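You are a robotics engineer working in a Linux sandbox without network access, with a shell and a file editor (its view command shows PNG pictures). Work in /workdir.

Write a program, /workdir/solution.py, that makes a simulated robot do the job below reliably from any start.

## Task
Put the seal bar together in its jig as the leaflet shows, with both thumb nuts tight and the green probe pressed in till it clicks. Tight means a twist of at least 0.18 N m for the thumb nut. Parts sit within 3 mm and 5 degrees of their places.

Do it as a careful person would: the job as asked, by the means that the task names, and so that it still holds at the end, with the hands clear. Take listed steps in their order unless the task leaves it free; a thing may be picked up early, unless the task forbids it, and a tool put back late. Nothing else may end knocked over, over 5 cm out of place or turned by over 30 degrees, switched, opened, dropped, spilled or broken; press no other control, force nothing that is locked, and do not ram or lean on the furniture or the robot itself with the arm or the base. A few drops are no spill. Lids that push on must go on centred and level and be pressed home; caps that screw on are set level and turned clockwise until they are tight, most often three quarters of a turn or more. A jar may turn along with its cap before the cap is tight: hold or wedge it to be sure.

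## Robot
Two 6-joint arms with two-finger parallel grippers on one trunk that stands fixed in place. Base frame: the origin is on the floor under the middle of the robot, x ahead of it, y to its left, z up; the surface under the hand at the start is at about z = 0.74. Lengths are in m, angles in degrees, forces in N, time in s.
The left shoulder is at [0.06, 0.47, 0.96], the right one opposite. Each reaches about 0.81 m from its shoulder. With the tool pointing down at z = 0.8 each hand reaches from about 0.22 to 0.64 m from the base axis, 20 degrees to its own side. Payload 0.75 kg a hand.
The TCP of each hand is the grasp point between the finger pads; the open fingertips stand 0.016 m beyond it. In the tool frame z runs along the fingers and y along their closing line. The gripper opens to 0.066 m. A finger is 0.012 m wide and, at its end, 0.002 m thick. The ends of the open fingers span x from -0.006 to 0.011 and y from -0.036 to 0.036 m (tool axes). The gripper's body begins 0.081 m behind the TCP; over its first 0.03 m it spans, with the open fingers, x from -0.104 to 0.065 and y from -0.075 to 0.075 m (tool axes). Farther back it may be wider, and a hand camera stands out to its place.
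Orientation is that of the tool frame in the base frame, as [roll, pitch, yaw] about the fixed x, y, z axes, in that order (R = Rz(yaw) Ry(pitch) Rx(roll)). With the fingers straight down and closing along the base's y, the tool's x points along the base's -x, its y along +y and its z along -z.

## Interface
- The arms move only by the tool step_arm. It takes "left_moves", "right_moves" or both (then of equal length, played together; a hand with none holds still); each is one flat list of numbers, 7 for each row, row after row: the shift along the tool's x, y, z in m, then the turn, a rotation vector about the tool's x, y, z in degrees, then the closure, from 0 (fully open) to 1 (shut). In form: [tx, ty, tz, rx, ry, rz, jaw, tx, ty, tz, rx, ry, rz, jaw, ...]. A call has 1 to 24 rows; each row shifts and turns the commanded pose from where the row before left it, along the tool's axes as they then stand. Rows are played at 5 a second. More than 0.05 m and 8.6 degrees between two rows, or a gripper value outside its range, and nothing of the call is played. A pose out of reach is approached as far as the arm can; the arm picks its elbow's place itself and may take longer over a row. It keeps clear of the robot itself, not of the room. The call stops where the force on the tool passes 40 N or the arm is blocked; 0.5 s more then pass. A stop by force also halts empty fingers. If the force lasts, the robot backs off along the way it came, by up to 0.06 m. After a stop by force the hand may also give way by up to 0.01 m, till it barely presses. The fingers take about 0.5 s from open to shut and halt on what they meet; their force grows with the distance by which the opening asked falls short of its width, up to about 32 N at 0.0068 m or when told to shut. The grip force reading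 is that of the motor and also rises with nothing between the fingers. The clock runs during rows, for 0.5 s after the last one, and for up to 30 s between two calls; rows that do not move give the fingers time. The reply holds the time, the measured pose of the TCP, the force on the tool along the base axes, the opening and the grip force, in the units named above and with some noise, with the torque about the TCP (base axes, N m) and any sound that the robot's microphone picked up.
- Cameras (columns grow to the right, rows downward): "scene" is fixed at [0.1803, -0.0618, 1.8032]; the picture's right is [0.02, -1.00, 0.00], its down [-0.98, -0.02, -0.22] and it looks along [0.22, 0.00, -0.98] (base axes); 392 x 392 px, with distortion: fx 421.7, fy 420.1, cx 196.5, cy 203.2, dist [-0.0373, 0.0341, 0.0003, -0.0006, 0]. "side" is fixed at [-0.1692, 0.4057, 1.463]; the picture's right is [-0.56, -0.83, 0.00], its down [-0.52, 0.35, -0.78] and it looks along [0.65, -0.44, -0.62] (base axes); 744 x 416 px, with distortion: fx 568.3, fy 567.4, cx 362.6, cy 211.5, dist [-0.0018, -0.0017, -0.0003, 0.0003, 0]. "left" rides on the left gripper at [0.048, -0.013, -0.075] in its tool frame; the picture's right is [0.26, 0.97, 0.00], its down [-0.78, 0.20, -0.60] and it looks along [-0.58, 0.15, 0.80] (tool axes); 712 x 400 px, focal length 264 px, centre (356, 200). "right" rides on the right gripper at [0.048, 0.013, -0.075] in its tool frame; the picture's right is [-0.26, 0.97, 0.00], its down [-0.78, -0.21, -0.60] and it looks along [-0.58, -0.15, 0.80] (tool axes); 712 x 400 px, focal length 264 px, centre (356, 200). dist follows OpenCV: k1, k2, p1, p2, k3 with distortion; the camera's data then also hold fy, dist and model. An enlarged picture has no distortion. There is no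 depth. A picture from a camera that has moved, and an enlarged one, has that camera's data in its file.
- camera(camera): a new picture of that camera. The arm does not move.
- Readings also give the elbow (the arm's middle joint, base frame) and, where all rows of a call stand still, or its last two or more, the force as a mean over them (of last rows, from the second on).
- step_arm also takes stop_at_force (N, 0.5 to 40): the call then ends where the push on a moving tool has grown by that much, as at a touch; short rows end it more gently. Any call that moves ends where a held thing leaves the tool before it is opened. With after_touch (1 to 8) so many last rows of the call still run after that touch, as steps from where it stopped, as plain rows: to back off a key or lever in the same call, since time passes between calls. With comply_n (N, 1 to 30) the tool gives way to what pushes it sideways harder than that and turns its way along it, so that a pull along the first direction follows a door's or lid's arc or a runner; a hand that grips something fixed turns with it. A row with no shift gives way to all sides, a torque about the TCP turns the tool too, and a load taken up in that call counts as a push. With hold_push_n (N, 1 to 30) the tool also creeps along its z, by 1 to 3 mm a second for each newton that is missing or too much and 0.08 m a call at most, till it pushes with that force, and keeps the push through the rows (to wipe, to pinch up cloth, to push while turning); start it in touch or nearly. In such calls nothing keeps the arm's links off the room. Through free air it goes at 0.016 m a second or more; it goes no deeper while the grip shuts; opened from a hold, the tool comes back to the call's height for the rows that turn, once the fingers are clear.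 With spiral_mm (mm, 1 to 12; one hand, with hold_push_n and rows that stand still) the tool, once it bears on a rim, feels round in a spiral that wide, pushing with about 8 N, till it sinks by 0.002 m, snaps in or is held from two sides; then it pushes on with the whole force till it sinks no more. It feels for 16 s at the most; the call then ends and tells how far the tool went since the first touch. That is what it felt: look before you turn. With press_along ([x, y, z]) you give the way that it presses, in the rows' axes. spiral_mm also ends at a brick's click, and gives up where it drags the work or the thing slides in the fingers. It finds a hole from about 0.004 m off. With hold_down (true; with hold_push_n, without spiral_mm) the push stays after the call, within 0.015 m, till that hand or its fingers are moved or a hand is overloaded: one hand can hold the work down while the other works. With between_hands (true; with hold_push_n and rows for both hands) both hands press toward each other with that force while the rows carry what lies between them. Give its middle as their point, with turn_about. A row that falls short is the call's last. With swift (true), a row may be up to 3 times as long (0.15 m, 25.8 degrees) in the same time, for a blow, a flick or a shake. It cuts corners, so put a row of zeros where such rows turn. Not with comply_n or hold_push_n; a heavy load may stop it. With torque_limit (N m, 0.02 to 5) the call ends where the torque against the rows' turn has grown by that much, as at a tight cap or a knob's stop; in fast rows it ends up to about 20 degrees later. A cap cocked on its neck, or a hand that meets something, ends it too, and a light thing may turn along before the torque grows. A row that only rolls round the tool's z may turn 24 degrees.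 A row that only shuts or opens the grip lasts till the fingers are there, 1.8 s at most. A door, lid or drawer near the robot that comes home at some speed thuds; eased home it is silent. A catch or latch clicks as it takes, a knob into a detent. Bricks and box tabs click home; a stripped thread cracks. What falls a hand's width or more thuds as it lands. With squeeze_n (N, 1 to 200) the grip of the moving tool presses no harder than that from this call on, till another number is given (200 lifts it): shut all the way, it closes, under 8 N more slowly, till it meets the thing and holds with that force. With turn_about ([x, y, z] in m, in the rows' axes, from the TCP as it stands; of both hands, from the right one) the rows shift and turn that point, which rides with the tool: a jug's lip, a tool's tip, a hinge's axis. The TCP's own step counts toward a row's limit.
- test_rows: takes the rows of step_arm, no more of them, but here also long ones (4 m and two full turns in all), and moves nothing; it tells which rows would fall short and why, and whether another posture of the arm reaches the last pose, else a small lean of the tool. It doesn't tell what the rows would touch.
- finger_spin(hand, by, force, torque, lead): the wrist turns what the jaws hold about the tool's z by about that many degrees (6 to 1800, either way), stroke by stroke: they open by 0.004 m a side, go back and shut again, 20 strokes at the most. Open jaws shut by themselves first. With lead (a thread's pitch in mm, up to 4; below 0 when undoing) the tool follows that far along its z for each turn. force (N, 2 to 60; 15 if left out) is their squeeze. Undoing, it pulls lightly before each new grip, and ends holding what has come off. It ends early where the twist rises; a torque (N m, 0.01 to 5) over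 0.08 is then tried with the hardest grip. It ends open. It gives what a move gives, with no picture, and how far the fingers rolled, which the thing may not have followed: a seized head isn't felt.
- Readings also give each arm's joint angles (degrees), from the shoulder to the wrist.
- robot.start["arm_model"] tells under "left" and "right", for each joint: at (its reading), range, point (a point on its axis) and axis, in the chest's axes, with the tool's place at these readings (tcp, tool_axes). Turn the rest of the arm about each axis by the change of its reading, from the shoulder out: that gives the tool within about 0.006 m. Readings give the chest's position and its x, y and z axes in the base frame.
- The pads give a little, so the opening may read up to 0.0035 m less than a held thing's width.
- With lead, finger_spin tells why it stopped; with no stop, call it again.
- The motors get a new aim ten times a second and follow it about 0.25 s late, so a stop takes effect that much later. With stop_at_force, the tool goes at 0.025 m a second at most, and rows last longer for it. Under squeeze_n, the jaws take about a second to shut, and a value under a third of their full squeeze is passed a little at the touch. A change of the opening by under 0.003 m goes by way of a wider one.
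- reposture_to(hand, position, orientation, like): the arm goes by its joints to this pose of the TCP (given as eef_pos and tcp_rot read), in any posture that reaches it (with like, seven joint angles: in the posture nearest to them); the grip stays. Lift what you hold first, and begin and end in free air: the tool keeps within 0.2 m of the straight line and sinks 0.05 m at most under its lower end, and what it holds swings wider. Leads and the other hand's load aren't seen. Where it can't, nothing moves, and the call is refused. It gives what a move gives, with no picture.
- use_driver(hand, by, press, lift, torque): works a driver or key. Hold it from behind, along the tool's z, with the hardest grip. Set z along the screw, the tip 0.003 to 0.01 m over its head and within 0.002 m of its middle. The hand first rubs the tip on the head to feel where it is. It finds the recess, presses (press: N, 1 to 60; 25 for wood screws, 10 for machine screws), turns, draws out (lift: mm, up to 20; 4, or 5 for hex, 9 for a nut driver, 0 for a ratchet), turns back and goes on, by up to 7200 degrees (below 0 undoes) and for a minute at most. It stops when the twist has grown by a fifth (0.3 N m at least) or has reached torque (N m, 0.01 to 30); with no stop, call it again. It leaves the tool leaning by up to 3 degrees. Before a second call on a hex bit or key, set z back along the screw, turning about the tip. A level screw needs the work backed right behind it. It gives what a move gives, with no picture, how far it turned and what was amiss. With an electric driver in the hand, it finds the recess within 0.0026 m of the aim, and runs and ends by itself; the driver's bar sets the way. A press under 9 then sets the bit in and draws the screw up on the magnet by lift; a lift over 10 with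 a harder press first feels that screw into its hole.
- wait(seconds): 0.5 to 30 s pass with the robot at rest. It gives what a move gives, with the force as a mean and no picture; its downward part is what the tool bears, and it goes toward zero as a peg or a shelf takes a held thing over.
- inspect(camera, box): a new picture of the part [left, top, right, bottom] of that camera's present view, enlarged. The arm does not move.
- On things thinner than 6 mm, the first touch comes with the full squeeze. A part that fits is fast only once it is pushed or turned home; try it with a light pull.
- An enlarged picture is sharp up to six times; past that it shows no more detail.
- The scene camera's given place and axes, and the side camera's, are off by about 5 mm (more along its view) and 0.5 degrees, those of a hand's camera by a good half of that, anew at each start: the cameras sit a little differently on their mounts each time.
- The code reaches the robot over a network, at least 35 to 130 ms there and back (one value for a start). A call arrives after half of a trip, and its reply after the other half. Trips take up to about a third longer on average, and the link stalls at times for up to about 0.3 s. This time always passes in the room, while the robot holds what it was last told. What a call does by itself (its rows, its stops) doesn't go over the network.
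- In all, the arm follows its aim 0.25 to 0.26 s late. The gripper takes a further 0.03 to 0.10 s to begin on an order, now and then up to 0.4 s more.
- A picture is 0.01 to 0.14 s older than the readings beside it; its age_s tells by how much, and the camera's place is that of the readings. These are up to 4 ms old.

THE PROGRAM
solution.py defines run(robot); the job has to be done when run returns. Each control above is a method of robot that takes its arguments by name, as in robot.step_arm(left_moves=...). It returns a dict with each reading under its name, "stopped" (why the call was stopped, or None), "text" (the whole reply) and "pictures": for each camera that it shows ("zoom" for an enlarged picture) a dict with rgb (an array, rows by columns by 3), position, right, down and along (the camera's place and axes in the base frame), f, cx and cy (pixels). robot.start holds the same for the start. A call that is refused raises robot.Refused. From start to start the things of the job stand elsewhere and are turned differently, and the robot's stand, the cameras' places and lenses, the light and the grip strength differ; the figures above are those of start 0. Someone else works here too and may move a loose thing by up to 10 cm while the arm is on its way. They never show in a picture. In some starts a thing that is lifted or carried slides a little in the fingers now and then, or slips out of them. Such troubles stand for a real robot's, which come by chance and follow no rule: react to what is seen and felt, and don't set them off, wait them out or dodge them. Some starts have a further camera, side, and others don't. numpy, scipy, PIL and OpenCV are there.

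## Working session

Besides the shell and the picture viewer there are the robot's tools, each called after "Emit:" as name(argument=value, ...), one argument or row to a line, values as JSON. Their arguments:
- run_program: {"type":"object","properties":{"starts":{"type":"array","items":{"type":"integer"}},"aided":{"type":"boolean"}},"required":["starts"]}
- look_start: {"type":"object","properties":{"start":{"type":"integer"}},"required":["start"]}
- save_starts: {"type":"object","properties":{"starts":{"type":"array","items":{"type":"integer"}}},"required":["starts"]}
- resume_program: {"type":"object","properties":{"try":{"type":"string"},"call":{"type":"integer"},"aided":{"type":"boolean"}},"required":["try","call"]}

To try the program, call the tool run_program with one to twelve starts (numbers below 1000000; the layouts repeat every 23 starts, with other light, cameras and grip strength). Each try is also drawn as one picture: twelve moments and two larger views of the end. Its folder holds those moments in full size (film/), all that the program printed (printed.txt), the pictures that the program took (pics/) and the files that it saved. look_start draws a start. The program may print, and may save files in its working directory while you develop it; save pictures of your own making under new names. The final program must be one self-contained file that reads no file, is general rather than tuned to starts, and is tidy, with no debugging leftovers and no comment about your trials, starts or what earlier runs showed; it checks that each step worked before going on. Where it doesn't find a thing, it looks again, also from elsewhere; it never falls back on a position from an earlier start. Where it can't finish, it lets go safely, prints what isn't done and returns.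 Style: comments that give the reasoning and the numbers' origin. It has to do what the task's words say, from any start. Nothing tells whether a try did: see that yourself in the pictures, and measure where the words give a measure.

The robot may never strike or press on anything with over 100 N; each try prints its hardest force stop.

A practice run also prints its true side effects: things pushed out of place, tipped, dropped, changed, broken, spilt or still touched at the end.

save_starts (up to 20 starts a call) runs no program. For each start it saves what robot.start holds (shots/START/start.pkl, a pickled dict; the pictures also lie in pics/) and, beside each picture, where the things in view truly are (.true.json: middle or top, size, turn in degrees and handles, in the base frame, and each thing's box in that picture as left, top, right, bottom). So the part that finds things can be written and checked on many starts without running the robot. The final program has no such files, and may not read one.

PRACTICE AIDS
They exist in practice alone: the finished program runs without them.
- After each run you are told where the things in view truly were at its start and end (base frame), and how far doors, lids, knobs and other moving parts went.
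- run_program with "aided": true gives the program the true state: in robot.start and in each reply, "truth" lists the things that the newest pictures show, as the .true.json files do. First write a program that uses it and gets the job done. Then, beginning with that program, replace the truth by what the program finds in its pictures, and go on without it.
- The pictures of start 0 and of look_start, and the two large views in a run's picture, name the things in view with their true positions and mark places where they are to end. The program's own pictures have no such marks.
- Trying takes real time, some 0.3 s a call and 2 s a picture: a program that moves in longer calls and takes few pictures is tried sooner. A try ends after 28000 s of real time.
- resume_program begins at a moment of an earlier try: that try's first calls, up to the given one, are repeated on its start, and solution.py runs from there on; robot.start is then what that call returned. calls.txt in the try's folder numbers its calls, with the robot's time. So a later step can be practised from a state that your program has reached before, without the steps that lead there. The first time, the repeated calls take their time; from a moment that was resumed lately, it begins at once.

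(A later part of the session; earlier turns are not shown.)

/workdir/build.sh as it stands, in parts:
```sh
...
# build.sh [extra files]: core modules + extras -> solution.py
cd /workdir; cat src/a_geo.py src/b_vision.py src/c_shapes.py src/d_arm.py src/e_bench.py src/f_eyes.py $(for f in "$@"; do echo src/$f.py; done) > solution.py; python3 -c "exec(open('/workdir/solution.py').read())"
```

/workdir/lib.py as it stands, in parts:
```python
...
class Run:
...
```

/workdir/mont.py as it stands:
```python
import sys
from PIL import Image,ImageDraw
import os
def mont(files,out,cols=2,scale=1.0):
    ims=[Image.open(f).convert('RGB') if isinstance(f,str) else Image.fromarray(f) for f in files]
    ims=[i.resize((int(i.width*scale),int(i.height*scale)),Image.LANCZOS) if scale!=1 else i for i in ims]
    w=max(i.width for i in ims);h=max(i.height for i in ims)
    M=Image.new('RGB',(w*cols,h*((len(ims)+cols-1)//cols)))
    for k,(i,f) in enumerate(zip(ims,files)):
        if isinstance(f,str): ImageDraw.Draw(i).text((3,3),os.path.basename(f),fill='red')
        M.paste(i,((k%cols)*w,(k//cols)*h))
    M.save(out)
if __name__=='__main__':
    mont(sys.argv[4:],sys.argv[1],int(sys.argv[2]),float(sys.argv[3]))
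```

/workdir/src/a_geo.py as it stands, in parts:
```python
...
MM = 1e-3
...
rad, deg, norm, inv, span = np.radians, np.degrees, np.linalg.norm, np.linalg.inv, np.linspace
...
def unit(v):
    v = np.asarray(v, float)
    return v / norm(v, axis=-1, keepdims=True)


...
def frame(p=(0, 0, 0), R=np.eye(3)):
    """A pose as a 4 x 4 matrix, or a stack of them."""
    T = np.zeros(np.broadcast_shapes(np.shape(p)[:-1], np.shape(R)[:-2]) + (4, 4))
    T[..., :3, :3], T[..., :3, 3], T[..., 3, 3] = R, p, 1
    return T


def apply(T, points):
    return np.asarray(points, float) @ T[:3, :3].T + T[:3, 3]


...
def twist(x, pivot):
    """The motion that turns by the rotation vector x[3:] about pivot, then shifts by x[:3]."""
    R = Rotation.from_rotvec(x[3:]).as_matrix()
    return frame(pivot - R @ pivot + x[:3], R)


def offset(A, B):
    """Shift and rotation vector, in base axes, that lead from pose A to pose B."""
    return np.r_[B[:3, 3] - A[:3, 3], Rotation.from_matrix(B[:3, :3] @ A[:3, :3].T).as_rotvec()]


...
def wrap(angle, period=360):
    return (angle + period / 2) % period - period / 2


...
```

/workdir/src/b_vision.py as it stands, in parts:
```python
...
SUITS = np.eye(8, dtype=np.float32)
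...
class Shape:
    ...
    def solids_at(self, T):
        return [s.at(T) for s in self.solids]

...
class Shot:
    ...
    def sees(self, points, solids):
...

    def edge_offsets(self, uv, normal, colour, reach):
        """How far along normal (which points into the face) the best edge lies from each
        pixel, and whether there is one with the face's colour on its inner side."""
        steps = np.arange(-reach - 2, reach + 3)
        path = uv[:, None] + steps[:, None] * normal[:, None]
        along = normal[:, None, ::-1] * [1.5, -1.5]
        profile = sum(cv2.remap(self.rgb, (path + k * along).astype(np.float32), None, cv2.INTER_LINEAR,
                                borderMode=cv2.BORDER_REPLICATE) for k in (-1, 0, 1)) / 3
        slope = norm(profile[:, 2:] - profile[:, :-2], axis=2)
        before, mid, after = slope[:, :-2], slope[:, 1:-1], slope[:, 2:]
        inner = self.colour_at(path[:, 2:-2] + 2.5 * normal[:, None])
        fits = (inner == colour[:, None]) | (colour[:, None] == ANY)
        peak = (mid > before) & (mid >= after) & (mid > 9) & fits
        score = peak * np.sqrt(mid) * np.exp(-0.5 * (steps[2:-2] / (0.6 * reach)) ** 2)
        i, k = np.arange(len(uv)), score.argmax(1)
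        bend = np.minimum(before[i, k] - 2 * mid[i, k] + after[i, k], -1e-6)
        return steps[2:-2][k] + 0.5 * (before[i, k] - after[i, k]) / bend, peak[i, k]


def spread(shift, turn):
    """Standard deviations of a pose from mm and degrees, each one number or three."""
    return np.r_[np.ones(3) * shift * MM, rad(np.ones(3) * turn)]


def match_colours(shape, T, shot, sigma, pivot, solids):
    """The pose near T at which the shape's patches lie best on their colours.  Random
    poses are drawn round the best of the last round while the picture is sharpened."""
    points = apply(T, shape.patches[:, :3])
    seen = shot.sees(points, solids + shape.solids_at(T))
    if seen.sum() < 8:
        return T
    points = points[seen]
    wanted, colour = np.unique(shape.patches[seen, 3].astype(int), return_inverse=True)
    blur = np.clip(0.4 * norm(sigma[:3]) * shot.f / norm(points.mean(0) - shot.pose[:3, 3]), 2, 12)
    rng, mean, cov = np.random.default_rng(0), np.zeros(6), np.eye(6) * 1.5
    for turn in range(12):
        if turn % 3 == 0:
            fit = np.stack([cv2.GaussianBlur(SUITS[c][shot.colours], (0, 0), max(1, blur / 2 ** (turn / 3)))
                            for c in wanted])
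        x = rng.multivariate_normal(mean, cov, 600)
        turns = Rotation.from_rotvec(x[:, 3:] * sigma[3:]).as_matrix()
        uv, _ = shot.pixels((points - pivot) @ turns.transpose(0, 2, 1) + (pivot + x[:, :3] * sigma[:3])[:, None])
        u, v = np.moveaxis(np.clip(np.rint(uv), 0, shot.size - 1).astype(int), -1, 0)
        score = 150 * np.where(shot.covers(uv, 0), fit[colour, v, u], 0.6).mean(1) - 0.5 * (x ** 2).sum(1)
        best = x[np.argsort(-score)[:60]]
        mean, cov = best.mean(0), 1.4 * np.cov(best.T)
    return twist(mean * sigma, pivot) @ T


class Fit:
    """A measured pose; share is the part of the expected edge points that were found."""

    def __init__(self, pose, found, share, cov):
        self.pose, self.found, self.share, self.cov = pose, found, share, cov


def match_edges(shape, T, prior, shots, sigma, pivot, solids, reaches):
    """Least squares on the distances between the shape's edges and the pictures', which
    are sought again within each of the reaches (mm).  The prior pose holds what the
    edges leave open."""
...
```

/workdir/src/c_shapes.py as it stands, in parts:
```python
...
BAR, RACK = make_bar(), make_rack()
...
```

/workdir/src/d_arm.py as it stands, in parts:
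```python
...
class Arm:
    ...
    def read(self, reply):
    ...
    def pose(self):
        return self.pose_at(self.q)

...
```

View /workdir/start0/pics/000_side.png

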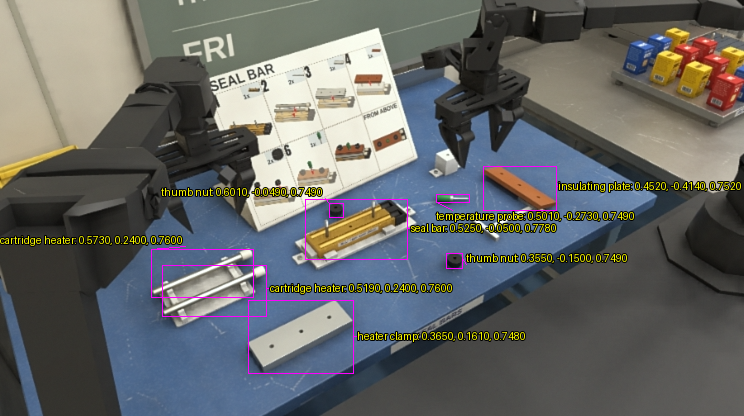

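```bash
cd /workdir; cat dev.py show.py g7.py dims.py; ls runs v | head -100; cat shots/0/pics/*scene.true.json | head -80
```

```text
import json,numpy as np,cv2,glob,os,pickle
from PIL import Image
from scipy.spatial.transform import Rotation as Rot
from mont import mont
np.set_printoptions(suppress=True,linewidth=200,precision=4)
def load(path):
    j=json.load(open(path[:-4]+'.json')); d={k:(np.array(v) if isinstance(v,list) else v) for k,v in j.items()}
    d['rgb']=np.array(Image.open(path).convert('RGB')); d['path']=path; return d
def M(p): 
    u,_,vt=np.linalg.svd(np.array([p['right'],p['down'],p['along']])); return u@vt
def back(p,u,v,z):
    d=M(p).T@[(u+.5-p['cx'])/p['f'],(v+.5-p['cy'])/p['f'],1]
    return p['position']+d*(z-p['position'][2])/d[2]
def last(): return sorted(glob.glob('runs/*'))[-1]
from lib import *
import sys
r=Run(sys.argv[1]); mont([r.show(int(i),len(sys.argv[2])>1) for i in sys.argv[4:]],'v/a.png',int(sys.argv[2][0]),float(sys.argv[3]))
from dims import *
import re,sys
def views(word):
    out=[]
    for d,off in(('008_start0',(.0009,-.008)),('008_start1',(.0076,-.0033)),('008_start16',(.0055,.0073))):
        r=Run(d)
        for l in open(r.d+'/printed.txt'):
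            m=re.match(r'view (.*?) (\d+) (\{.*)',l)
            if m and word in m[1] and (word!='heater' or 'cart' in m[1]):
                t=eval(m[3]); i=int(m[2]); out.append((r.shot(i),np.array(t['centre'])+[*off,0],t,d,i))
    return out
def heater(P,_):
    s=Shape()
    s.tube((0,P['c1'],0),(0,91,0),P['r'],ANY,(False,True))
    s.tube((0,P['c0'],0),(0,P['c1'],0),P['rc'],ANY,(False,True))
    s.circle((0,P['c2'],0),-EY,P['rc2'],ANY)
    s.circle((0,-91,0),-EY,P['rt'],ANY)
    s.patches=make_heater().patches
    return s
def slab(th,col):
    def f(P,_):
        s=Shape(); s.block((-P['w'],P['w']),(-80,80),(th-P['t'],th),col)
        for y in(-P['y'],0,P['y']): s.circle((0,y,th),EZ,P['r'] if y else P['rm'],col,hole=True)
        s.patches=make_slab(th,LIGHT if th>12 else BROWN).patches; return s
    return f
def nut(P,_):
    s=Shape(); s.tube((0,0,P['z']),(0,0,19),13.8,DARK); s.tube((0,0,0),(0,0,P['z']),P['rb'],DARK,(True,False)); s.circle((0,0,19),EZ,P['r'],ANY,hole=True); s.patches=make_nut().patches; return s
def probe(P,_):
    s=Shape()
    s.tube((0,P['g0'],0),(0,P['g1'],0),9,GREEN,(True,False)); s.circle((0,14,0),EY,P['rt'],GREEN)
    s.tube((0,P['c0'],0),(0,P['g0'],0),P['rc'],ANY,(True,False))
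    s.tube((0,P['s0'],0),(0,P['c0'],0),P['rs'],ANY,(False,False)); s.circle((0,-52,0),-EY,P['tip'],ANY)
    s.line((0,-52,-1),(0,-52,1),EY,EX,ANY); s.line((0,-52,-1),(0,-52,1),EY,-EX,ANY);s.line((-1,-52,0),(1,-52,0),EY,EZ,ANY)
    s.patches=make_probe().patches; return s
w=sys.argv[1]
make,P,T0={'heater':(heater,dict(c1=-70,c0=-88,c2=-90,r=6,rc=8.5,rc2=6.5,rt=3.5),lambda c,t:[frame(c)]),
 'clamp':(slab(16,ANY),dict(w=27,t=16,y=52,r=3.75,rm=3.75),lambda c,t:[frame(c-[0,0,.008],rot(EZ,t['yaw']+90))]),
 'plate':(slab(10,BROWN),dict(w=27,t=10,y=52,r=3.75,rm=3.75),lambda c,t:[frame(c-[0,0,.005],rot(EZ,t['yaw']+90))]),
 'nut':(nut,dict(z=5,rb=8,r=3.5),lambda c,t:[frame(c-[0,0,.009])]),
 'probe':(probe,dict(g0=-12,g1=11,rt=6.5,c0=-19,rc=8,s0=-50,rs=2.4,tip=1),lambda c,t:[frame(c,rot(EZ,a))@frame((0,.019,0)) for a in range(0,360,15)])}[w]
G=[];V=views(w)
for sh,c,t,d,i in V:
    S=make(P,0); Ts=T0(c,t); sig=spread(4,2)
    if len(Ts)>1: Ts=candidates(S,frame((0,0,.009)),[sh],range(0,360,6),1); sig=spread(4,(1,1,5))
    if not Ts: print('none',d,i); continue
    f=locate(S,Ts[0],[sh],sig); print(d,i,f.found,round(f.share,2),(offset(Ts[0],f.pose)*[1e3,1e3,1e3,57,57,57]).round(1),f.pose[2,3].round(4))
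    if f.share>.45: G.append(dict(shots=[(sh,0)],T=f.pose,sigma=spread(3,1.5)))
P,T=fit_dims(make,P,G,(2,1.5,1,1,.7,.5))
mont([overlay(g['shots'][0][0],[(make(P,0),t)]) for g,t in list(zip(G,T))[:6]],'v/a.png',2,1)
# offline: fit shape dimensions to pictures.  groups = [(key, shots, T, sigma, extra)], make(params, extra_of_shot) -> Shape
from lib import *
from scipy.spatial import cKDTree
from scipy.optimize import least_squares
def proj(shape,T,shot,vis=True,solids=()):
    e=shape.outline(apply(inv(T),shot.pose[:3,3]))
    if vis: e=e[shot.sees(apply(T,e[:,:3]),shape.solids_at(T)+list(solids))]
    uv,z=shot.pixels(apply(T,e[:,:3]))
    t,i=(shot.pixels(apply(T,e[:,:3]+1e-4*e[:,k:k+3]))[0]-uv for k in(3,6))
    n=unit(t[:,::-1]*[1,-1]+1e-12); n*=np.where((n*i).sum(1)<0,-1,1)[:,None]
    return uv,n,z,e
def fit_dims(make,P0,groups,reaches=(1.5,1,.7,.5,.5),psig=2.,verbose=True):
    "groups: list of dict(shots=[(shot,extra)],T=,sigma=)"
    names=list(P0); p0=np.array([P0[k] for k in names],float); p=p0.copy(); X=[np.zeros(6) for g in groups]
    ps=np.array([psig.get(k,2) if isinstance(psig,dict) else psig for k in names])
    def shp(p,extra,cache):
        k=(tuple(p),extra)
        if k not in cache: cache[k]=make(dict(zip(names,p)),extra)
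        return cache[k]
    for reach in reaches:
        cache={}; N=len(p)+6*len(groups); rows=[]; res=[]; exp=0
        for gi,g in enumerate(groups):
            pose=lambda x:twist(x,g['T'][:3,3])@g['T']
            for shot,extra in g['shots']:
                uv,n,z,e=proj(shp(p,extra,cache),pose(X[gi]),shot,solids=g.get('solids',()))
                if len(uv)<3: continue
                sc=shot.f/np.median(z)*MM; miss,ok=shot.edge_offsets(uv,n,e[:,9].astype(int),int(np.clip(round(reach*sc),2,30)))
                exp+=len(uv); uv,n,miss=uv[ok],n[ok],miss[ok]
                if len(uv)==0: continue
                def d(pp,x):
                    u2,n2,_,_=proj(shp(pp,extra,cache),pose(x),shot,False)
                    k=cKDTree(np.c_[u2,n2*30]).query(np.c_[uv,n*30])[1]
                    return ((u2[k]-uv)*n2[k]).sum(1)
                J=np.zeros((len(uv),N))
                for j in range(len(p)): J[:,j]=d(p+.01*np.eye(len(p))[j],X[gi])/.01
                for j in range(6): J[:,len(p)+6*gi+j]=d(p,X[gi]+1e-5*np.eye(6)[j])/1e-5
                noise=np.hypot(.3,.1*sc); rows.append(J/noise); res.append(miss/noise)
        J=np.vstack(rows); r=np.concatenate(res); sig=np.r_[ps,np.concatenate([g['sigma'] for g in groups])]; cur=np.r_[p-p0,np.concatenate(X)]
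        step=np.zeros(N)
        for wd in(8,4,2,1.5,1.5):
            w=.25/(1+((r-J@step)/(wd*max(1,reach)))**2)**2; H=J.T@(J*w[:,None])+np.diag(sig**-2.)
            step=np.linalg.solve(H,J.T@(w*r)-cur/sig**2)
        p=p+step[:len(p)]; X=[x+step[len(p)+6*i:len(p)+6*i+6] for i,x in enumerate(X)]
        sd=np.sqrt(np.diag(np.linalg.inv(H)))
        if verbose: print(reach,'inl',(abs(r-J@step)<2).sum(),'/',exp,' '.join(f'{k}={v:.2f}({s:.2f})' for k,v,s in zip(names,p,sd)))
    return dict(zip(names,p)),[twist(x,g['T'][:3,3])@g['T'] for x,g in zip(X,groups)]
runs:
002_start0
003_start0
004_start16
005_start16
006_start0
006_start11
006_start16
007_start0
007_start1
007_start16
008_start0
008_start1
008_start16
009_start1
009_start16
010_start1

v:
a.png
a0.png
a11.png
a16.png
arm.pkl
b.png
d_clamp.png
d_heater.png
d_nut.png
d_plate.png
d_probe.png
leaf.png
poses.pkl
scenes0.png
scenes1.png
side.png
{"time_s": 0.0, "things": [{"name": "cartridge heater", "centre": [0.519, 0.24, 0.76], "size": [0.182, 0.017, 0.017], "yaw": -90.0, "tilt": 11, "foot_top_z": [0.75, 0.77], "box": [51, 159, 121, 165]}, {"name": "cartridge heater", "centre": [0.573, 0.24, 0.76], "size": [0.182, 0.017, 0.017], "yaw": -90.0, "tilt": 11, "foot_top_z": [0.75, 0.77], "box": [52, 138, 122, 146]}, {"name": "heater clamp", "centre": [0.365, 0.161, 0.748], "size": [0.16, 0.054, 0.016], "yaw": 90.0, "tilt": 0, "foot_top_z": [0.74, 0.756], "box": [80, 210, 146, 233]}, {"name": "insulating plate", "centre": [0.452, -0.414, 0.752], "size": [0.16, 0.054, 0.01], "yaw": 1.0, "tilt": 15, "foot_top_z": [0.74, 0.763], "box": [326, 161, 351, 223]}, {"name": "thumb nut", "centre": [0.601, -0.049, 0.749], "size": [0.028, 0.028, 0.019], "yaw": 179.0, "tilt": 0, "foot_top_z": [0.74, 0.759], "box": [193, 129, 203, 141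]}, {"name": "thumb nut", "centre": [0.355, -0.15, 0.749], "size": [0.028, 0.028, 0.019], "yaw": 122.0, "tilt": 0, "foot_top_z": [0.74, 0.759], "box": [230, 227, 237, 233]}, {"name": "temperature probe", "centre": [0.501, -0.273, 0.749], "size": [0.018, 0.018, 0.066], "yaw": 144.0, "tilt": 90, "foot_top_z": [0.74, 0.758], "box": [272, 164, 294, 181]}, {"name": "seal bar", "centre": [0.525, -0.05, 0.778], "size": [0.198, 0.058, 0.059], "yaw": -90.0, "tilt": 0, "foot_top_z": [0.748, 0.807], "box": [158, 149, 235, 174]}]}
```

View /workdir/v/d_heater.png

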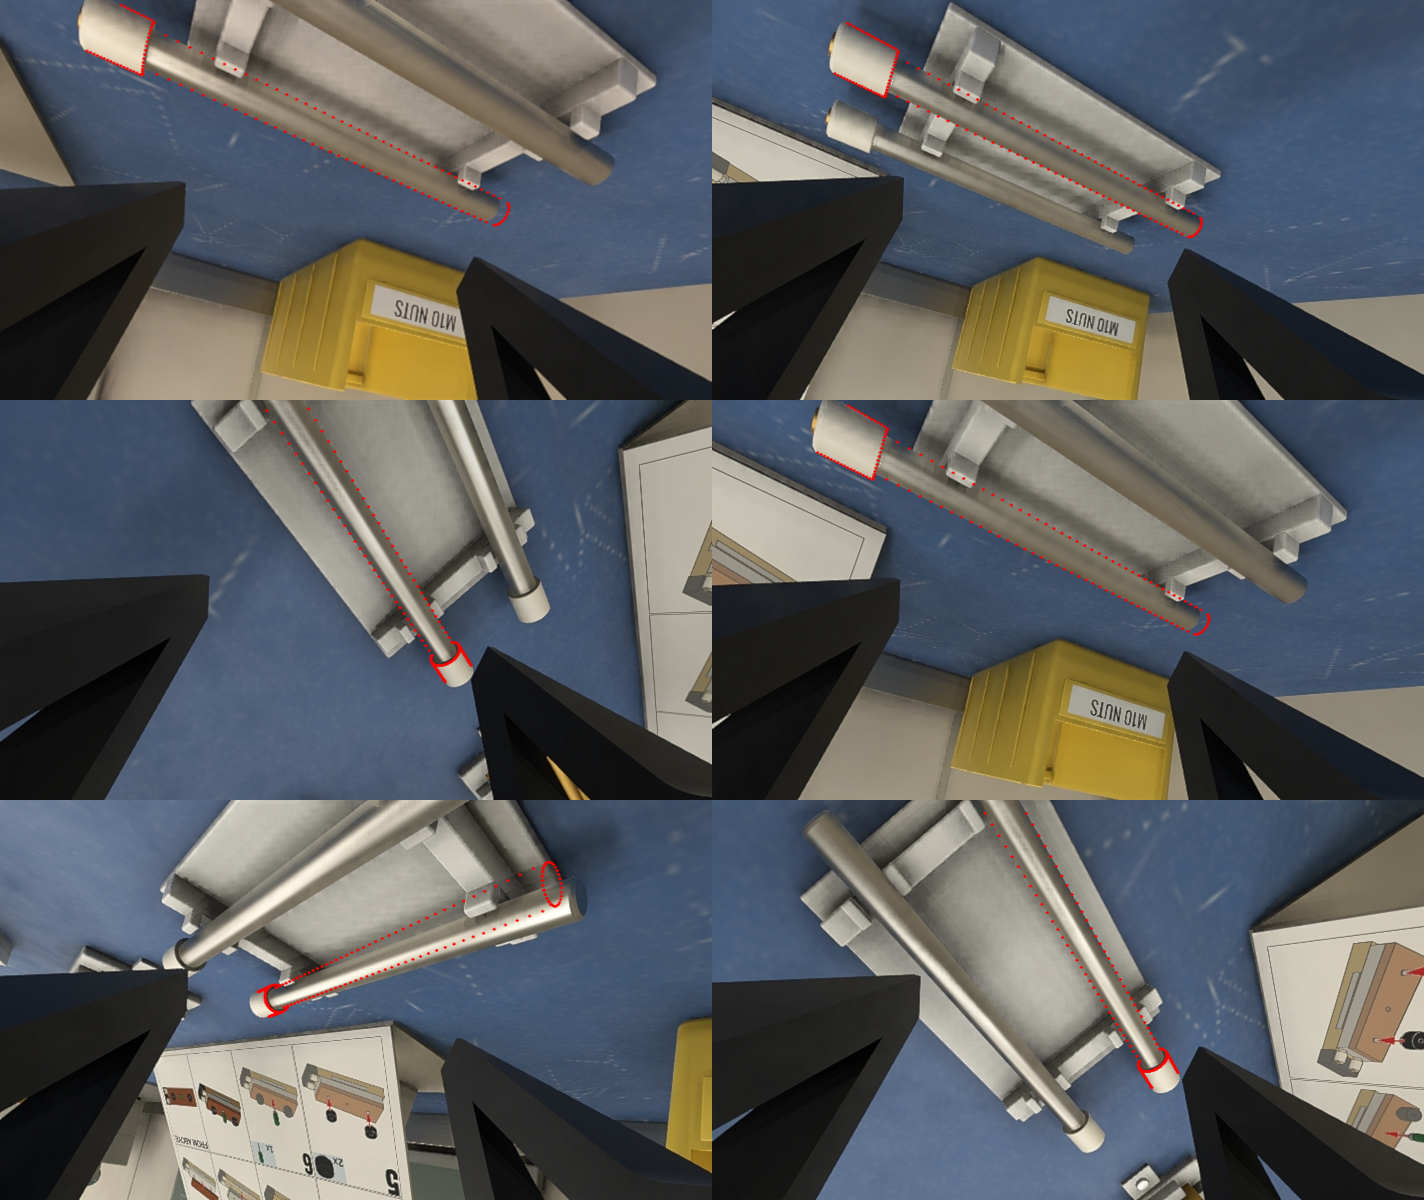

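View /workdir/v/d_probe.png

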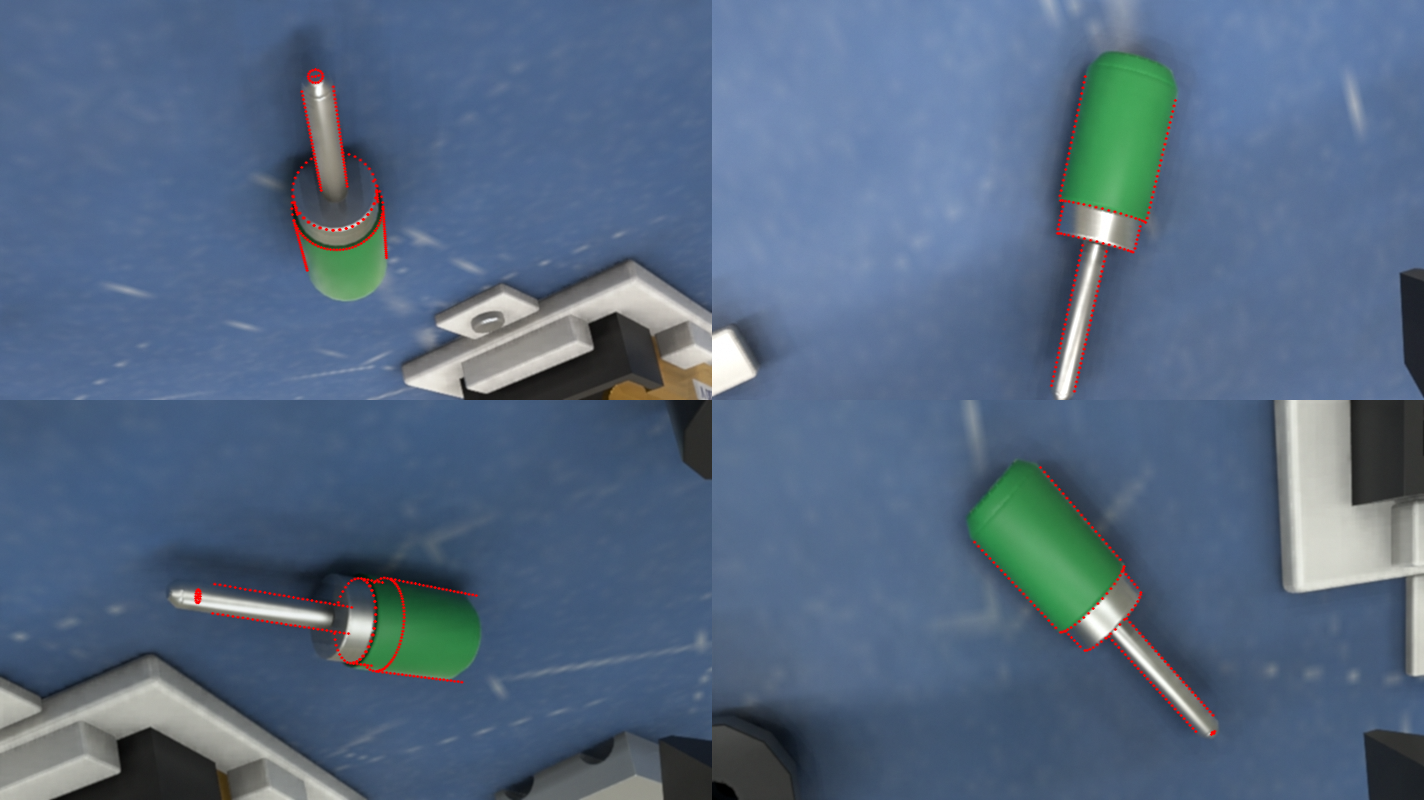

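View /workdir/v/d_nut.png

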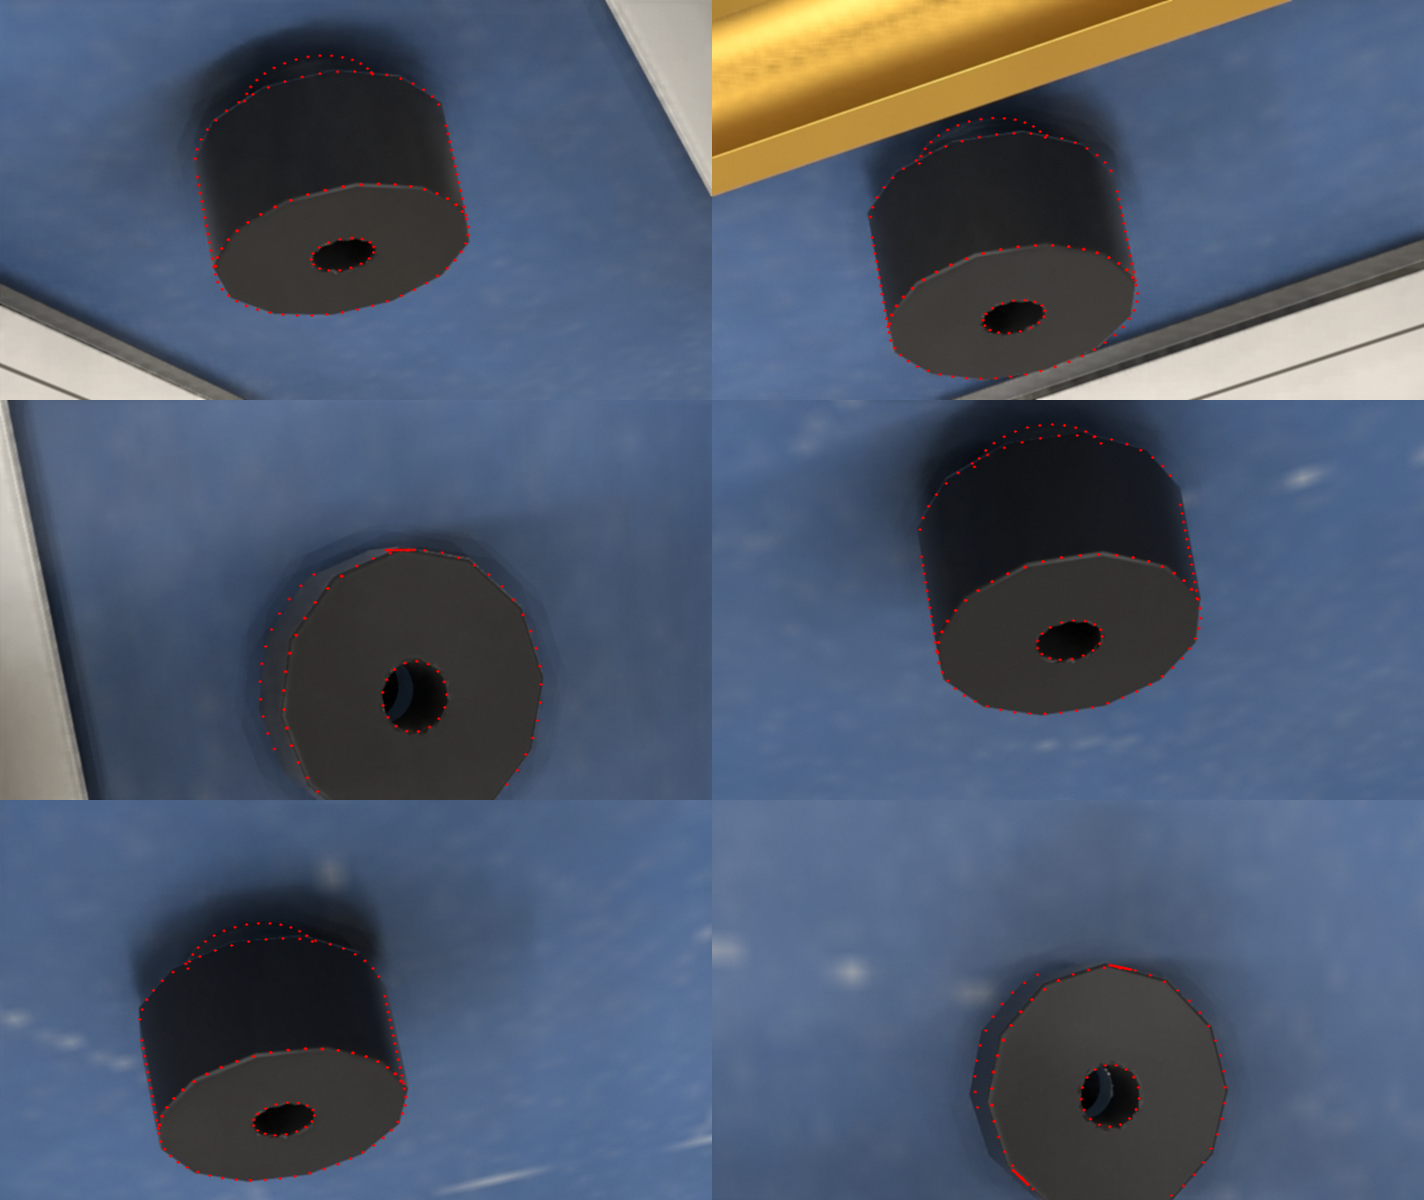

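```bash
cd /workdir; python3 show.py 008_start1 2 1 26 27 28 29; grep -n "fit BAR" runs/008_start1/printed.txt | cut -c1-170
```

```text
1:   fit BAR [('scene', 4)] 397 0.87 moved [-0.4  1.4  0. ] [ 0.  -0.   0.4] sd [0.  0.1 0.  0.  0.  0. ]
2:   fit BAR [('scene', 4)] 396 0.86 moved [ 0.1 -0.2  2.5] [ 0.  -0.2  0. ] sd [3.  3.9 0.9 0.2 0.2 0. ]
5:   fit BAR [('left', 10)] 496 0.83 moved [-4.2  4.3 -2.4] [ 0.1  0.2 -0.2] sd [0.3 0.3 0.4 0.1 0.1 0.1]
7:   fit BAR [('left', 11)] 493 0.84 moved [ 0.3 -0.2  0.2] [-0.1  0.  -0. ] sd [0.2 0.2 0.3 0.1 0.1 0.1]
9:   fit BAR [('left', 12)] 487 0.83 moved [-0.3 -0.2  2.1] [0.2 0.1 0.2] sd [0.1 0.1 0.2 0.1 0.1 0. ]
11:   fit BAR [('left', 13)] 327 0.74 moved [-1.7  0.  -1.6] [ 0.1 -0.   0.1] sd [0.2 0.3 0.3 0.1 0.1 0.1]
13:   fit BAR [('left', 14)] 425 0.96 moved [-1.6  1.7 -1.2] [ 0.2 -0.3  0.4] sd [0.2 0.2 0.2 0.1 0.1 0. ]
16:   fit BAR [('left', 15)] 346 0.78 moved [0.3 0.4 0.4] [-0.1 -0.3 -0. ] sd [0.3 0.3 0.3 0.1 0.2 0.1]
35:   fit BAR [('right', 26)] 216 0.37 moved [  8.    4.8 -16.8] [-0.1  0.2 -2.2] sd [0.4 0.8 0.8 0.2 0.2 0.1]
37:   fit BAR [('right', 27)] 197 0.34 moved [-0.1  0.3 -6.3] [-5.3  2.  -5.6] sd [0.4 0.4 0.5 0.1 0.2 0.1]
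39:   fit BAR [('right', 28)] 219 0.39 moved [-9.6 14.7 -5.2] [ 1.2  4.9 -0.4] sd [0.2 0.3 0.5 0.1 0.2 0.1]
41:   fit BAR [('right', 29)] 249 0.58 moved [-5.1  0.7  3.8] [ 2.3  5.4 -0.7] sd [0.2 0.5 0.3 0.2 0.1 0.2]
43:   fit BAR [('right', 30)] 262 0.85 moved [-8.1  0.5 -6.5] [-0.5  1.5 -1.8] sd [0.8 0.4 0.5 0.2 0.5 0.1]
45:   fit BAR [('right', 31)] 407 0.92 moved [-6.2  3.   0.6] [0.  0.6 0.3] sd [0.2 0.2 0.2 0.1 0.1 0. ]
47:   fit BAR [('right', 32)] 339 0.75 moved [2.5 0.1 1.7] [ 0.1 -0.5 -0.2] sd [0.3 0.2 0.4 0.1 0.2 0.1]
```

View /workdir/v/a.png

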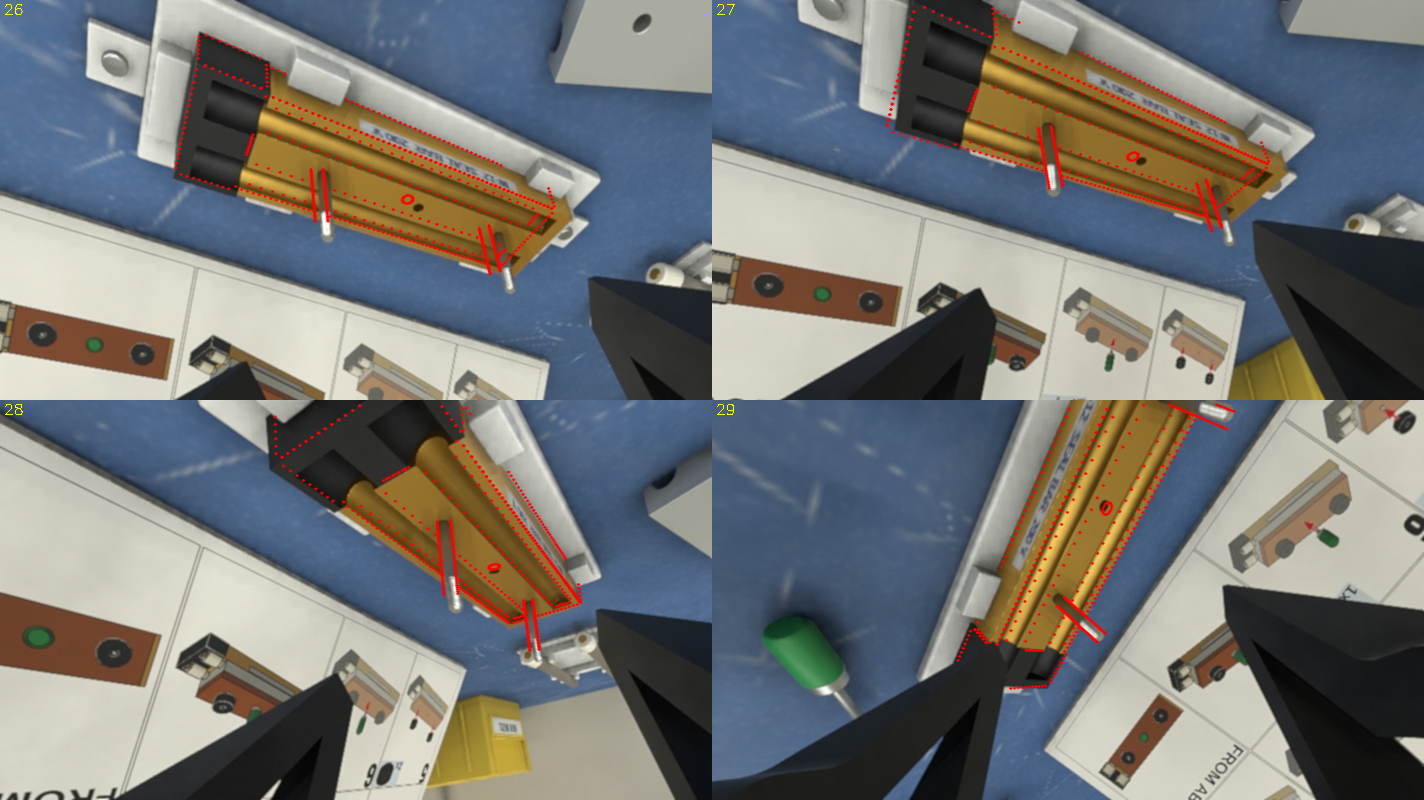

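```bash
cd /workdir; cp src/b_vision.py src/old_b_vision.py; python3 - <<'E'
s=open('src/b_vision.py').read()
i=s.index('    def edge_offsets(')
j=s.index('def spread(')
head=s[:i]; eo=s[i:j].rstrip('\n')
new_methods='''    def motion(self, points, centre):
        """Where points show, and how those pixels move with a twist about the centre."""
        uv, depth = self.pixels(points)
        pull = np.dstack([np.tile(np.eye(2), (len(uv), 1, 1)), (self.centre - uv) / self.f])
        pull = (self.f / depth)[:, None, None] * pull @ self.pose[:3, :3].T
        return uv, np.dstack([pull, np.cross((points - centre)[:, None], pull)])

    def outline(self, shape, T, solids):
        """The shape's edge points in view, their normals in the picture and the colours inside."""
        e = shape.outline(apply(inv(T), self.pose[:3, 3]))
        e = e[self.sees(apply(T, e[:, :3]), solids + shape.solids_at(T))]
        points = apply(T, e[:, :3])
        uv, _ = self.pixels(points)
        tangent, inward = (self.pixels(apply(T, e[:, :3] + 1e-4 * e[:, k:k + 3]))[0] - uv for k in (3, 6))
        normal = unit(tangent[:, ::-1] * [1, -1] + 1e-12)
        return points, normal * np.where((normal * inward).sum(1) < 0, -1, 1)[:, None], e[:, 9].astype(int)

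    @cached_property
    def evidence(self):
        """Pictures of how well each pixel suits each colour, and then of how near it is to an
        edge whose normal has each of 12 directions.  Beyond the border all is undecided."""
        smooth = cv2.GaussianBlur(self.rgb, (0, 0), 1.2)
        du, dv = (cv2.Sobel(smooth, -1, *order, scale=0.25) for order in ((1, 0), (0, 1)))
        doubled = ((du + 1j * dv) ** 2).sum(2)
        slope = 10 * np.sqrt(doubled)
        edges = cv2.Canny(slope.real.astype(np.int16), slope.imag.astype(np.int16), 60, 110, L2gradient=True) > 0
        angle = np.angle(slope, deg=True)
        layers = [cv2.GaussianBlur(row[self.colours], (0, 0), 2) for row in SUITS]
        for direction in range(0, 180, 15):
            elsewhere = ~(edges & (abs(wrap(angle - direction, 180)) < 20))
            layers.append(1 / (1 + cv2.distanceTransform(elsewhere.astype(np.uint8), cv2.DIST_L2, 3) ** 1.5 / 6))
        return np.pad(np.array(layers)[:, 1:-1, 1:-1], ((0, 0), (1, 1), (1, 1)), constant_values=0.4)

'''
tail='''


def spread(shift, turn):
    """Standard deviations of a pose from mm and degrees, each one number or three."""
    return np.r_[np.ones(3) * shift * MM, rad(np.ones(3) * turn)]


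def search(shape, T, shots, sigma, pivot, solids, rng):
    """The pose near T at which the shape's edges and colours agree best with the pictures,
    by differential evolution: a local fit would lock on to the nearest of many parallel edges."""
    views = []
    for shot in shots:
        points, normal, colour = shot.outline(shape, T, solids)
        patches = np.c_[apply(T, shape.patches[:, :3]), shape.patches[:, 3]]
        patches = patches[shot.sees(patches[:, :3], solids + shape.solids_at(T))]
        direction = np.rint(deg(np.arctan2(normal[:, 1], normal[:, 0])) / 15) % 12
        marks = np.vstack([rng.permutation(np.c_[points, len(SUITS) + direction])[:120], rng.permutation(patches)[:60]])
        uv, J = shot.motion(marks[:, :3], pivot)
        views.append((shot, marks[:, 3].astype(int), (uv + 0.5).T.astype(np.float32), (J * sigma).transpose(1, 2, 0)))

    def score(x):
        total = -0.5 * (x ** 2).sum(1)
        for shot, layer, uv, J in views:
            u, v = (np.clip(uv[k] + x @ J[k], 0, shot.size[k] - 1).astype(int) for k in (0, 1))
            total += 0.8 * shot.evidence[layer, v, u].sum(1)
        return total

    x = 1.3 * rng.standard_normal((3000, 6))
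    x = x[np.argsort(-score(x))[:120]]
    scores = score(x)
    for _ in range(70):
        a, b = rng.integers(len(x), size=(2, len(x)))
        leaders = x[rng.choice(np.argsort(-scores)[:25], len(x))]
        trial = x + rng.uniform(0.2, 0.9, (len(x), 1)) * (leaders - x + x[a] - x[b])
        new = score(trial)
        x[new > scores], scores = trial[new > scores], np.maximum(new, scores)
    return twist(x[scores.argmax()] * sigma, pivot) @ T


class Fit:
    """A measured pose; share is the part of the expected edge points that were found."""

    def __init__(self, pose, found, share, cov):
        self.pose, self.found, self.share, self.cov = pose, found, share, cov


def match_edges(shape, T, prior, shots, sigma, pivot, solids, reaches):
    """Least squares on the distances between the shape's edges and the pictures', which
    are sought again within each of the reaches (mm).  The prior pose holds what the
    edges leave open."""
    for reach in reaches:
        x = offset(frame(pivot), T @ inv(prior) @ frame(pivot))
        centre = pivot + x[:3]
        rows, expected = [], 0
        for shot in shots:
            points, normal, colour = shot.outline(shape, T, solids)
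            if len(points):
                uv, J = shot.motion(points, centre)
                scale = MM * shot.f / shot.pixels(points)[1]
                pixels = int(np.clip(round(reach * np.median(scale)), 2, 30))
                miss, ok = shot.edge_offsets(uv, normal, colour, pixels)
                noise = np.hypot(0.3, 0.1 * scale)
                rows.append(np.c_[(normal[..., None] * J).sum(1), miss, noise, np.maximum(noise, pixels / 4)][ok])
                expected += len(points)
        if not rows:
            return Fit(prior, 0, 0, np.diag(sigma ** 2))
        rows = np.vstack(rows)
        J, (miss, noise, width), step = rows[:, :6], rows[:, 6:].T, np.zeros(6)
        for narrowing in (3, 2, 1, 1):
            # Neighbouring points share their errors, so four count as one.
            weight = 0.25 / noise ** 2 / (1 + ((miss - J @ step) / (narrowing * width)) ** 2) ** 2
            information = J.T @ (J * weight[:, None]) + np.diag(sigma ** -2)
            step = np.linalg.solve(information, J.T @ (weight * miss) - x / sigma ** 2)
        T = twist(step, centre) @ T
    found = int((abs(miss - J @ step) < 2 * noise).sum())
    return Fit(T, found, found / expected, np.linalg.inv(information))


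def locate(shape, T, shots, sigma, pivot=None, solids=()):
    """Measure a shape that is expected at T, give or take sigma about the pivot."""
    pivot, solids, rng = T[:3, 3] if pivot is None else pivot, list(solids), np.random.default_rng(0)
    fits = []
    while len(fits) < 2 or len(fits) < 5 and max(fit.share for fit in fits) < 0.7:
        start = search(shape, T, shots, sigma, pivot, solids, rng) if fits else T
        fits.append(match_edges(shape, start, T, shots, sigma, pivot, solids, (2, 1.5, 1, 0.7, 0.5, 0.5)))
    return max(fits, key=lambda fit: fit.found)
'''
open('src/b_vision.py','w').write(head+new_methods+eo+tail)
a=open('src/a_geo.py').read()
if 'cached_property' not in a: open('src/a_geo.py','w').write('from functools import cached_property\n\n'+a)
E
cat > h1.py <<'E'
from lib import *
import time
for d in ('008_start0','008_start1','008_start16'):
    r=Run(d)
    for i,l in enumerate(r.log):
        for f in l['fits']:
            if l['camera']=='scene': continue
            s=r.shot(i,f['pose']); t=time.time()
            g=locate(BAR,f['T0'],[s],f['sigma'],f['pivot']); t=time.time()-t
            rng=np.random.default_rng(1); sh=[]
            for k in range(6):
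                sig=spread(8,2.5); T0=twist(rng.standard_normal(6)*sig,f['pivot'])@g.pose
                st=search(BAR,T0,[s],sig,f['pivot'],[],rng)
                sh.append(round(match_edges(BAR,st,T0,[s],sig,f['pivot'],[],(2,1.5,1,.7,.5,.5)).share,2))
            print(d,i,round(f['share'],2),round(g.share,2),round(t,2),sh)
E
python3 h1.py
```

```text
008_start0 10 0.79 0.79 0.23 [0.79, 0.79, 0.79, 0.79, 0.78, 0.79]
008_start0 11 0.82 0.82 0.2 [0.81, 0.82, 0.82, 0.82, 0.82, 0.82]
008_start0 12 0.8 0.8 0.2 [0.79, 0.79, 0.79, 0.79, 0.79, 0.79]
008_start0 13 0.71 0.71 0.2 [0.72, 0.72, 0.72, 0.71, 0.72, 0.71]
008_start0 14 0.95 0.94 0.2 [0.95, 0.94, 0.94, 0.94, 0.94, 0.94]
008_start0 15 0.98 0.98 0.19 [0.98, 0.98, 0.98, 0.98, 0.99, 0.98]
008_start0 16 0.78 0.78 0.19 [0.78, 0.78, 0.79, 0.79, 0.78, 0.78]
008_start0 26 0.73 0.73 0.2 [0.73, 0.73, 0.73, 0.72, 0.73, 0.73]
008_start0 27 0.77 0.77 0.19 [0.77, 0.77, 0.76, 0.77, 0.77, 0.76]
008_start0 28 0.68 0.68 0.36 [0.68, 0.68, 0.68, 0.68, 0.68, 0.68]
008_start0 29 0.72 0.72 0.19 [0.72, 0.72, 0.71, 0.72, 0.72, 0.72]
008_start0 30 0.91 0.91 0.18 [0.91, 0.9, 0.9, 0.91, 0.89, 0.91]
008_start0 31 0.95 0.95 0.19 [0.95, 0.95, 0.95, 0.95, 0.95, 0.95]
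008_start0 32 0.74 0.74 0.2 [0.74, 0.74, 0.74, 0.74, 0.58, 0.74]
008_start1 10 0.83 0.83 0.21 [0.83, 0.83, 0.83, 0.83, 0.83, 0.83]
008_start1 11 0.84 0.84 0.2 [0.84, 0.84, 0.84, 0.84, 0.84, 0.84]
008_start1 12 0.83 0.83 0.2 [0.83, 0.83, 0.83, 0.83, 0.83, 0.83]
008_start1 13 0.74 0.74 0.18 [0.74, 0.74, 0.74, 0.74, 0.74, 0.74]
008_start1 14 0.96 0.96 0.21 [0.96, 0.96, 0.96, 0.96, 0.96, 0.96]
008_start1 15 0.78 0.79 0.2 [0.78, 0.78, 0.78, 0.78, 0.78, 0.78]
008_start1 26 0.37 0.71 0.22 [0.71, 0.71, 0.71, 0.71, 0.71, 0.71]
008_start1 27 0.34 0.73 0.21 [0.73, 0.72, 0.73, 0.73, 0.73, 0.73]
008_start1 28 0.39 0.68 0.38 [0.68, 0.68, 0.68, 0.68, 0.68, 0.68]
008_start1 29 0.58 0.69 0.36 [0.69, 0.69, 0.69, 0.69, 0.69, 0.69]
008_start1 30 0.85 0.84 0.19 [0.84, 0.83, 0.81, 0.83, 0.85, 0.85]
008_start1 31 0.92 0.92 0.2 [0.91, 0.91, 0.91, 0.92, 0.91, 0.92]
008_start1 32 0.75 0.73 0.2 [0.74, 0.74, 0.73, 0.73, 0.73, 0.74]
008_start16 10 0.79 0.79 0.22 [0.79, 0.79, 0.8, 0.8, 0.79, 0.79]
008_start16 11 0.8 0.8 0.2 [0.79, 0.79, 0.79, 0.79, 0.79, 0.79]
008_start16 12 0.77 0.77 0.19 [0.77, 0.77, 0.77, 0.76, 0.77, 0.77]
008_start16 13 0.71 0.7 0.35 [0.69, 0.71, 0.71, 0.43, 0.7, 0.7]
008_start16 14 0.92 0.92 0.19 [0.92, 0.92, 0.92, 0.92, 0.92, 0.92]
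008_start16 15 0.9 0.9 0.19 [0.89, 0.89, 0.9, 0.9, 0.9, 0.9]
008_start16 16 0.83 0.83 0.18 [0.83, 0.83, 0.83, 0.83, 0.83, 0.51]
```

```bash
cd /workdir; rm src/old_b_vision.py; sed -i "s/    s.tube((0,P\['c0'\],0),(0,P\['c1'\],0),P\['rc'\],ANY,(False,True))/    s.tube((0,P['c0'],0),(0,P['c1'],0),P['rc'],LIGHT,(True,True))/; /s.circle((0,P\['c2'\],0),-EY,P\['rc2'\],ANY)/d; s/c2=-90,//; s/rc2=6.5,//" g7.py; sed -i 's/\[:6\]\],/[:12]],/' g7.py; python3 g7.py heater
```

```text
008_start0 17 152 0.79 [ 2.6 -0.4  2.5 -0.7  0.  -0.6] 0.7625
008_start0 18 137 0.62 [2.6 2.5 4.5 0.7 0.  0.8] 0.7645
008_start0 19 113 0.69 [ 3.   0.5  4.   0.9 -0.   0.4] 0.764
008_start0 20 103 0.69 [ 1.4 -0.9  3.4 -0.9 -0.  -1.3] 0.7634
008_start0 21 144 0.65 [2.4 0.3 4.7 0.9 0.  1.2] 0.7647
008_start0 22 108 0.68 [ 2.7  0.9  4.7  0.8 -0.   0.4] 0.7647
008_start1 16 124 0.75 [-1.8  0.   3.  -0.9  0.  -0.9] 0.763
008_start1 17 125 0.56 [-1.1  1.3  4.2  0.6 -0.   1.4] 0.7642
008_start1 18 119 0.7 [-0.6  0.7  3.2  0.3 -0.   0.7] 0.7632
008_start1 19 117 0.75 [-0.8 -0.5  2.5 -0.5  0.  -0.4] 0.7625
008_start1 20 135 0.6 [-1.4  1.3  4.7  0.8  0.   1.6] 0.7647
008_start1 21 122 0.72 [-0.8  0.2  3.3  0.5 -0.   0.7] 0.7633
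008_start16 17 126 0.76 [-0.4 -1.5  3.2 -0.6 -0.  -1. ] 0.7632
008_start16 18 136 0.61 [0.6 2.5 4.5 0.9 0.  1. ] 0.7645
008_start16 19 104 0.71 [ 1.2  1.1  3.3  0.4 -0.   0.2] 0.7633
008_start16 20 114 0.69 [-1.4 -1.6  3.7 -0.9 -0.  -1.6] 0.7637
008_start16 21 132 0.59 [0.1 2.1 4.9 1.1 0.  1.2] 0.7649
008_start16 22 106 0.7 [1.4 0.1 2.4 0.1 0.  0. ] 0.7624
2 inl 2325 / 3292 c1=-68.65(0.58) c0=-86.97(0.63) r=6.13(0.02) rc=8.35(0.04) rt=3.50(2.00)
1.5 inl 2356 / 3291 c1=-68.71(0.57) c0=-87.06(0.63) r=6.13(0.02) rc=8.35(0.04) rt=3.50(2.00)
1 inl 2356 / 3292 c1=-68.77(0.57) c0=-87.11(0.63) r=6.13(0.02) rc=8.36(0.04) rt=3.50(2.00)
1 inl 2357 / 3292 c1=-68.77(0.58) c0=-87.12(0.63) r=6.13(0.02) rc=8.36(0.04) rt=3.50(2.00)
0.7 inl 2356 / 3292 c1=-68.78(0.58) c0=-87.13(0.63) r=6.13(0.02) rc=8.36(0.04) rt=3.50(2.00)
0.5 inl 2359 / 3291 c1=-68.78(0.58) c0=-87.13(0.63) r=6.13(0.02) rc=8.36(0.04) rt=3.50(2.00)
```

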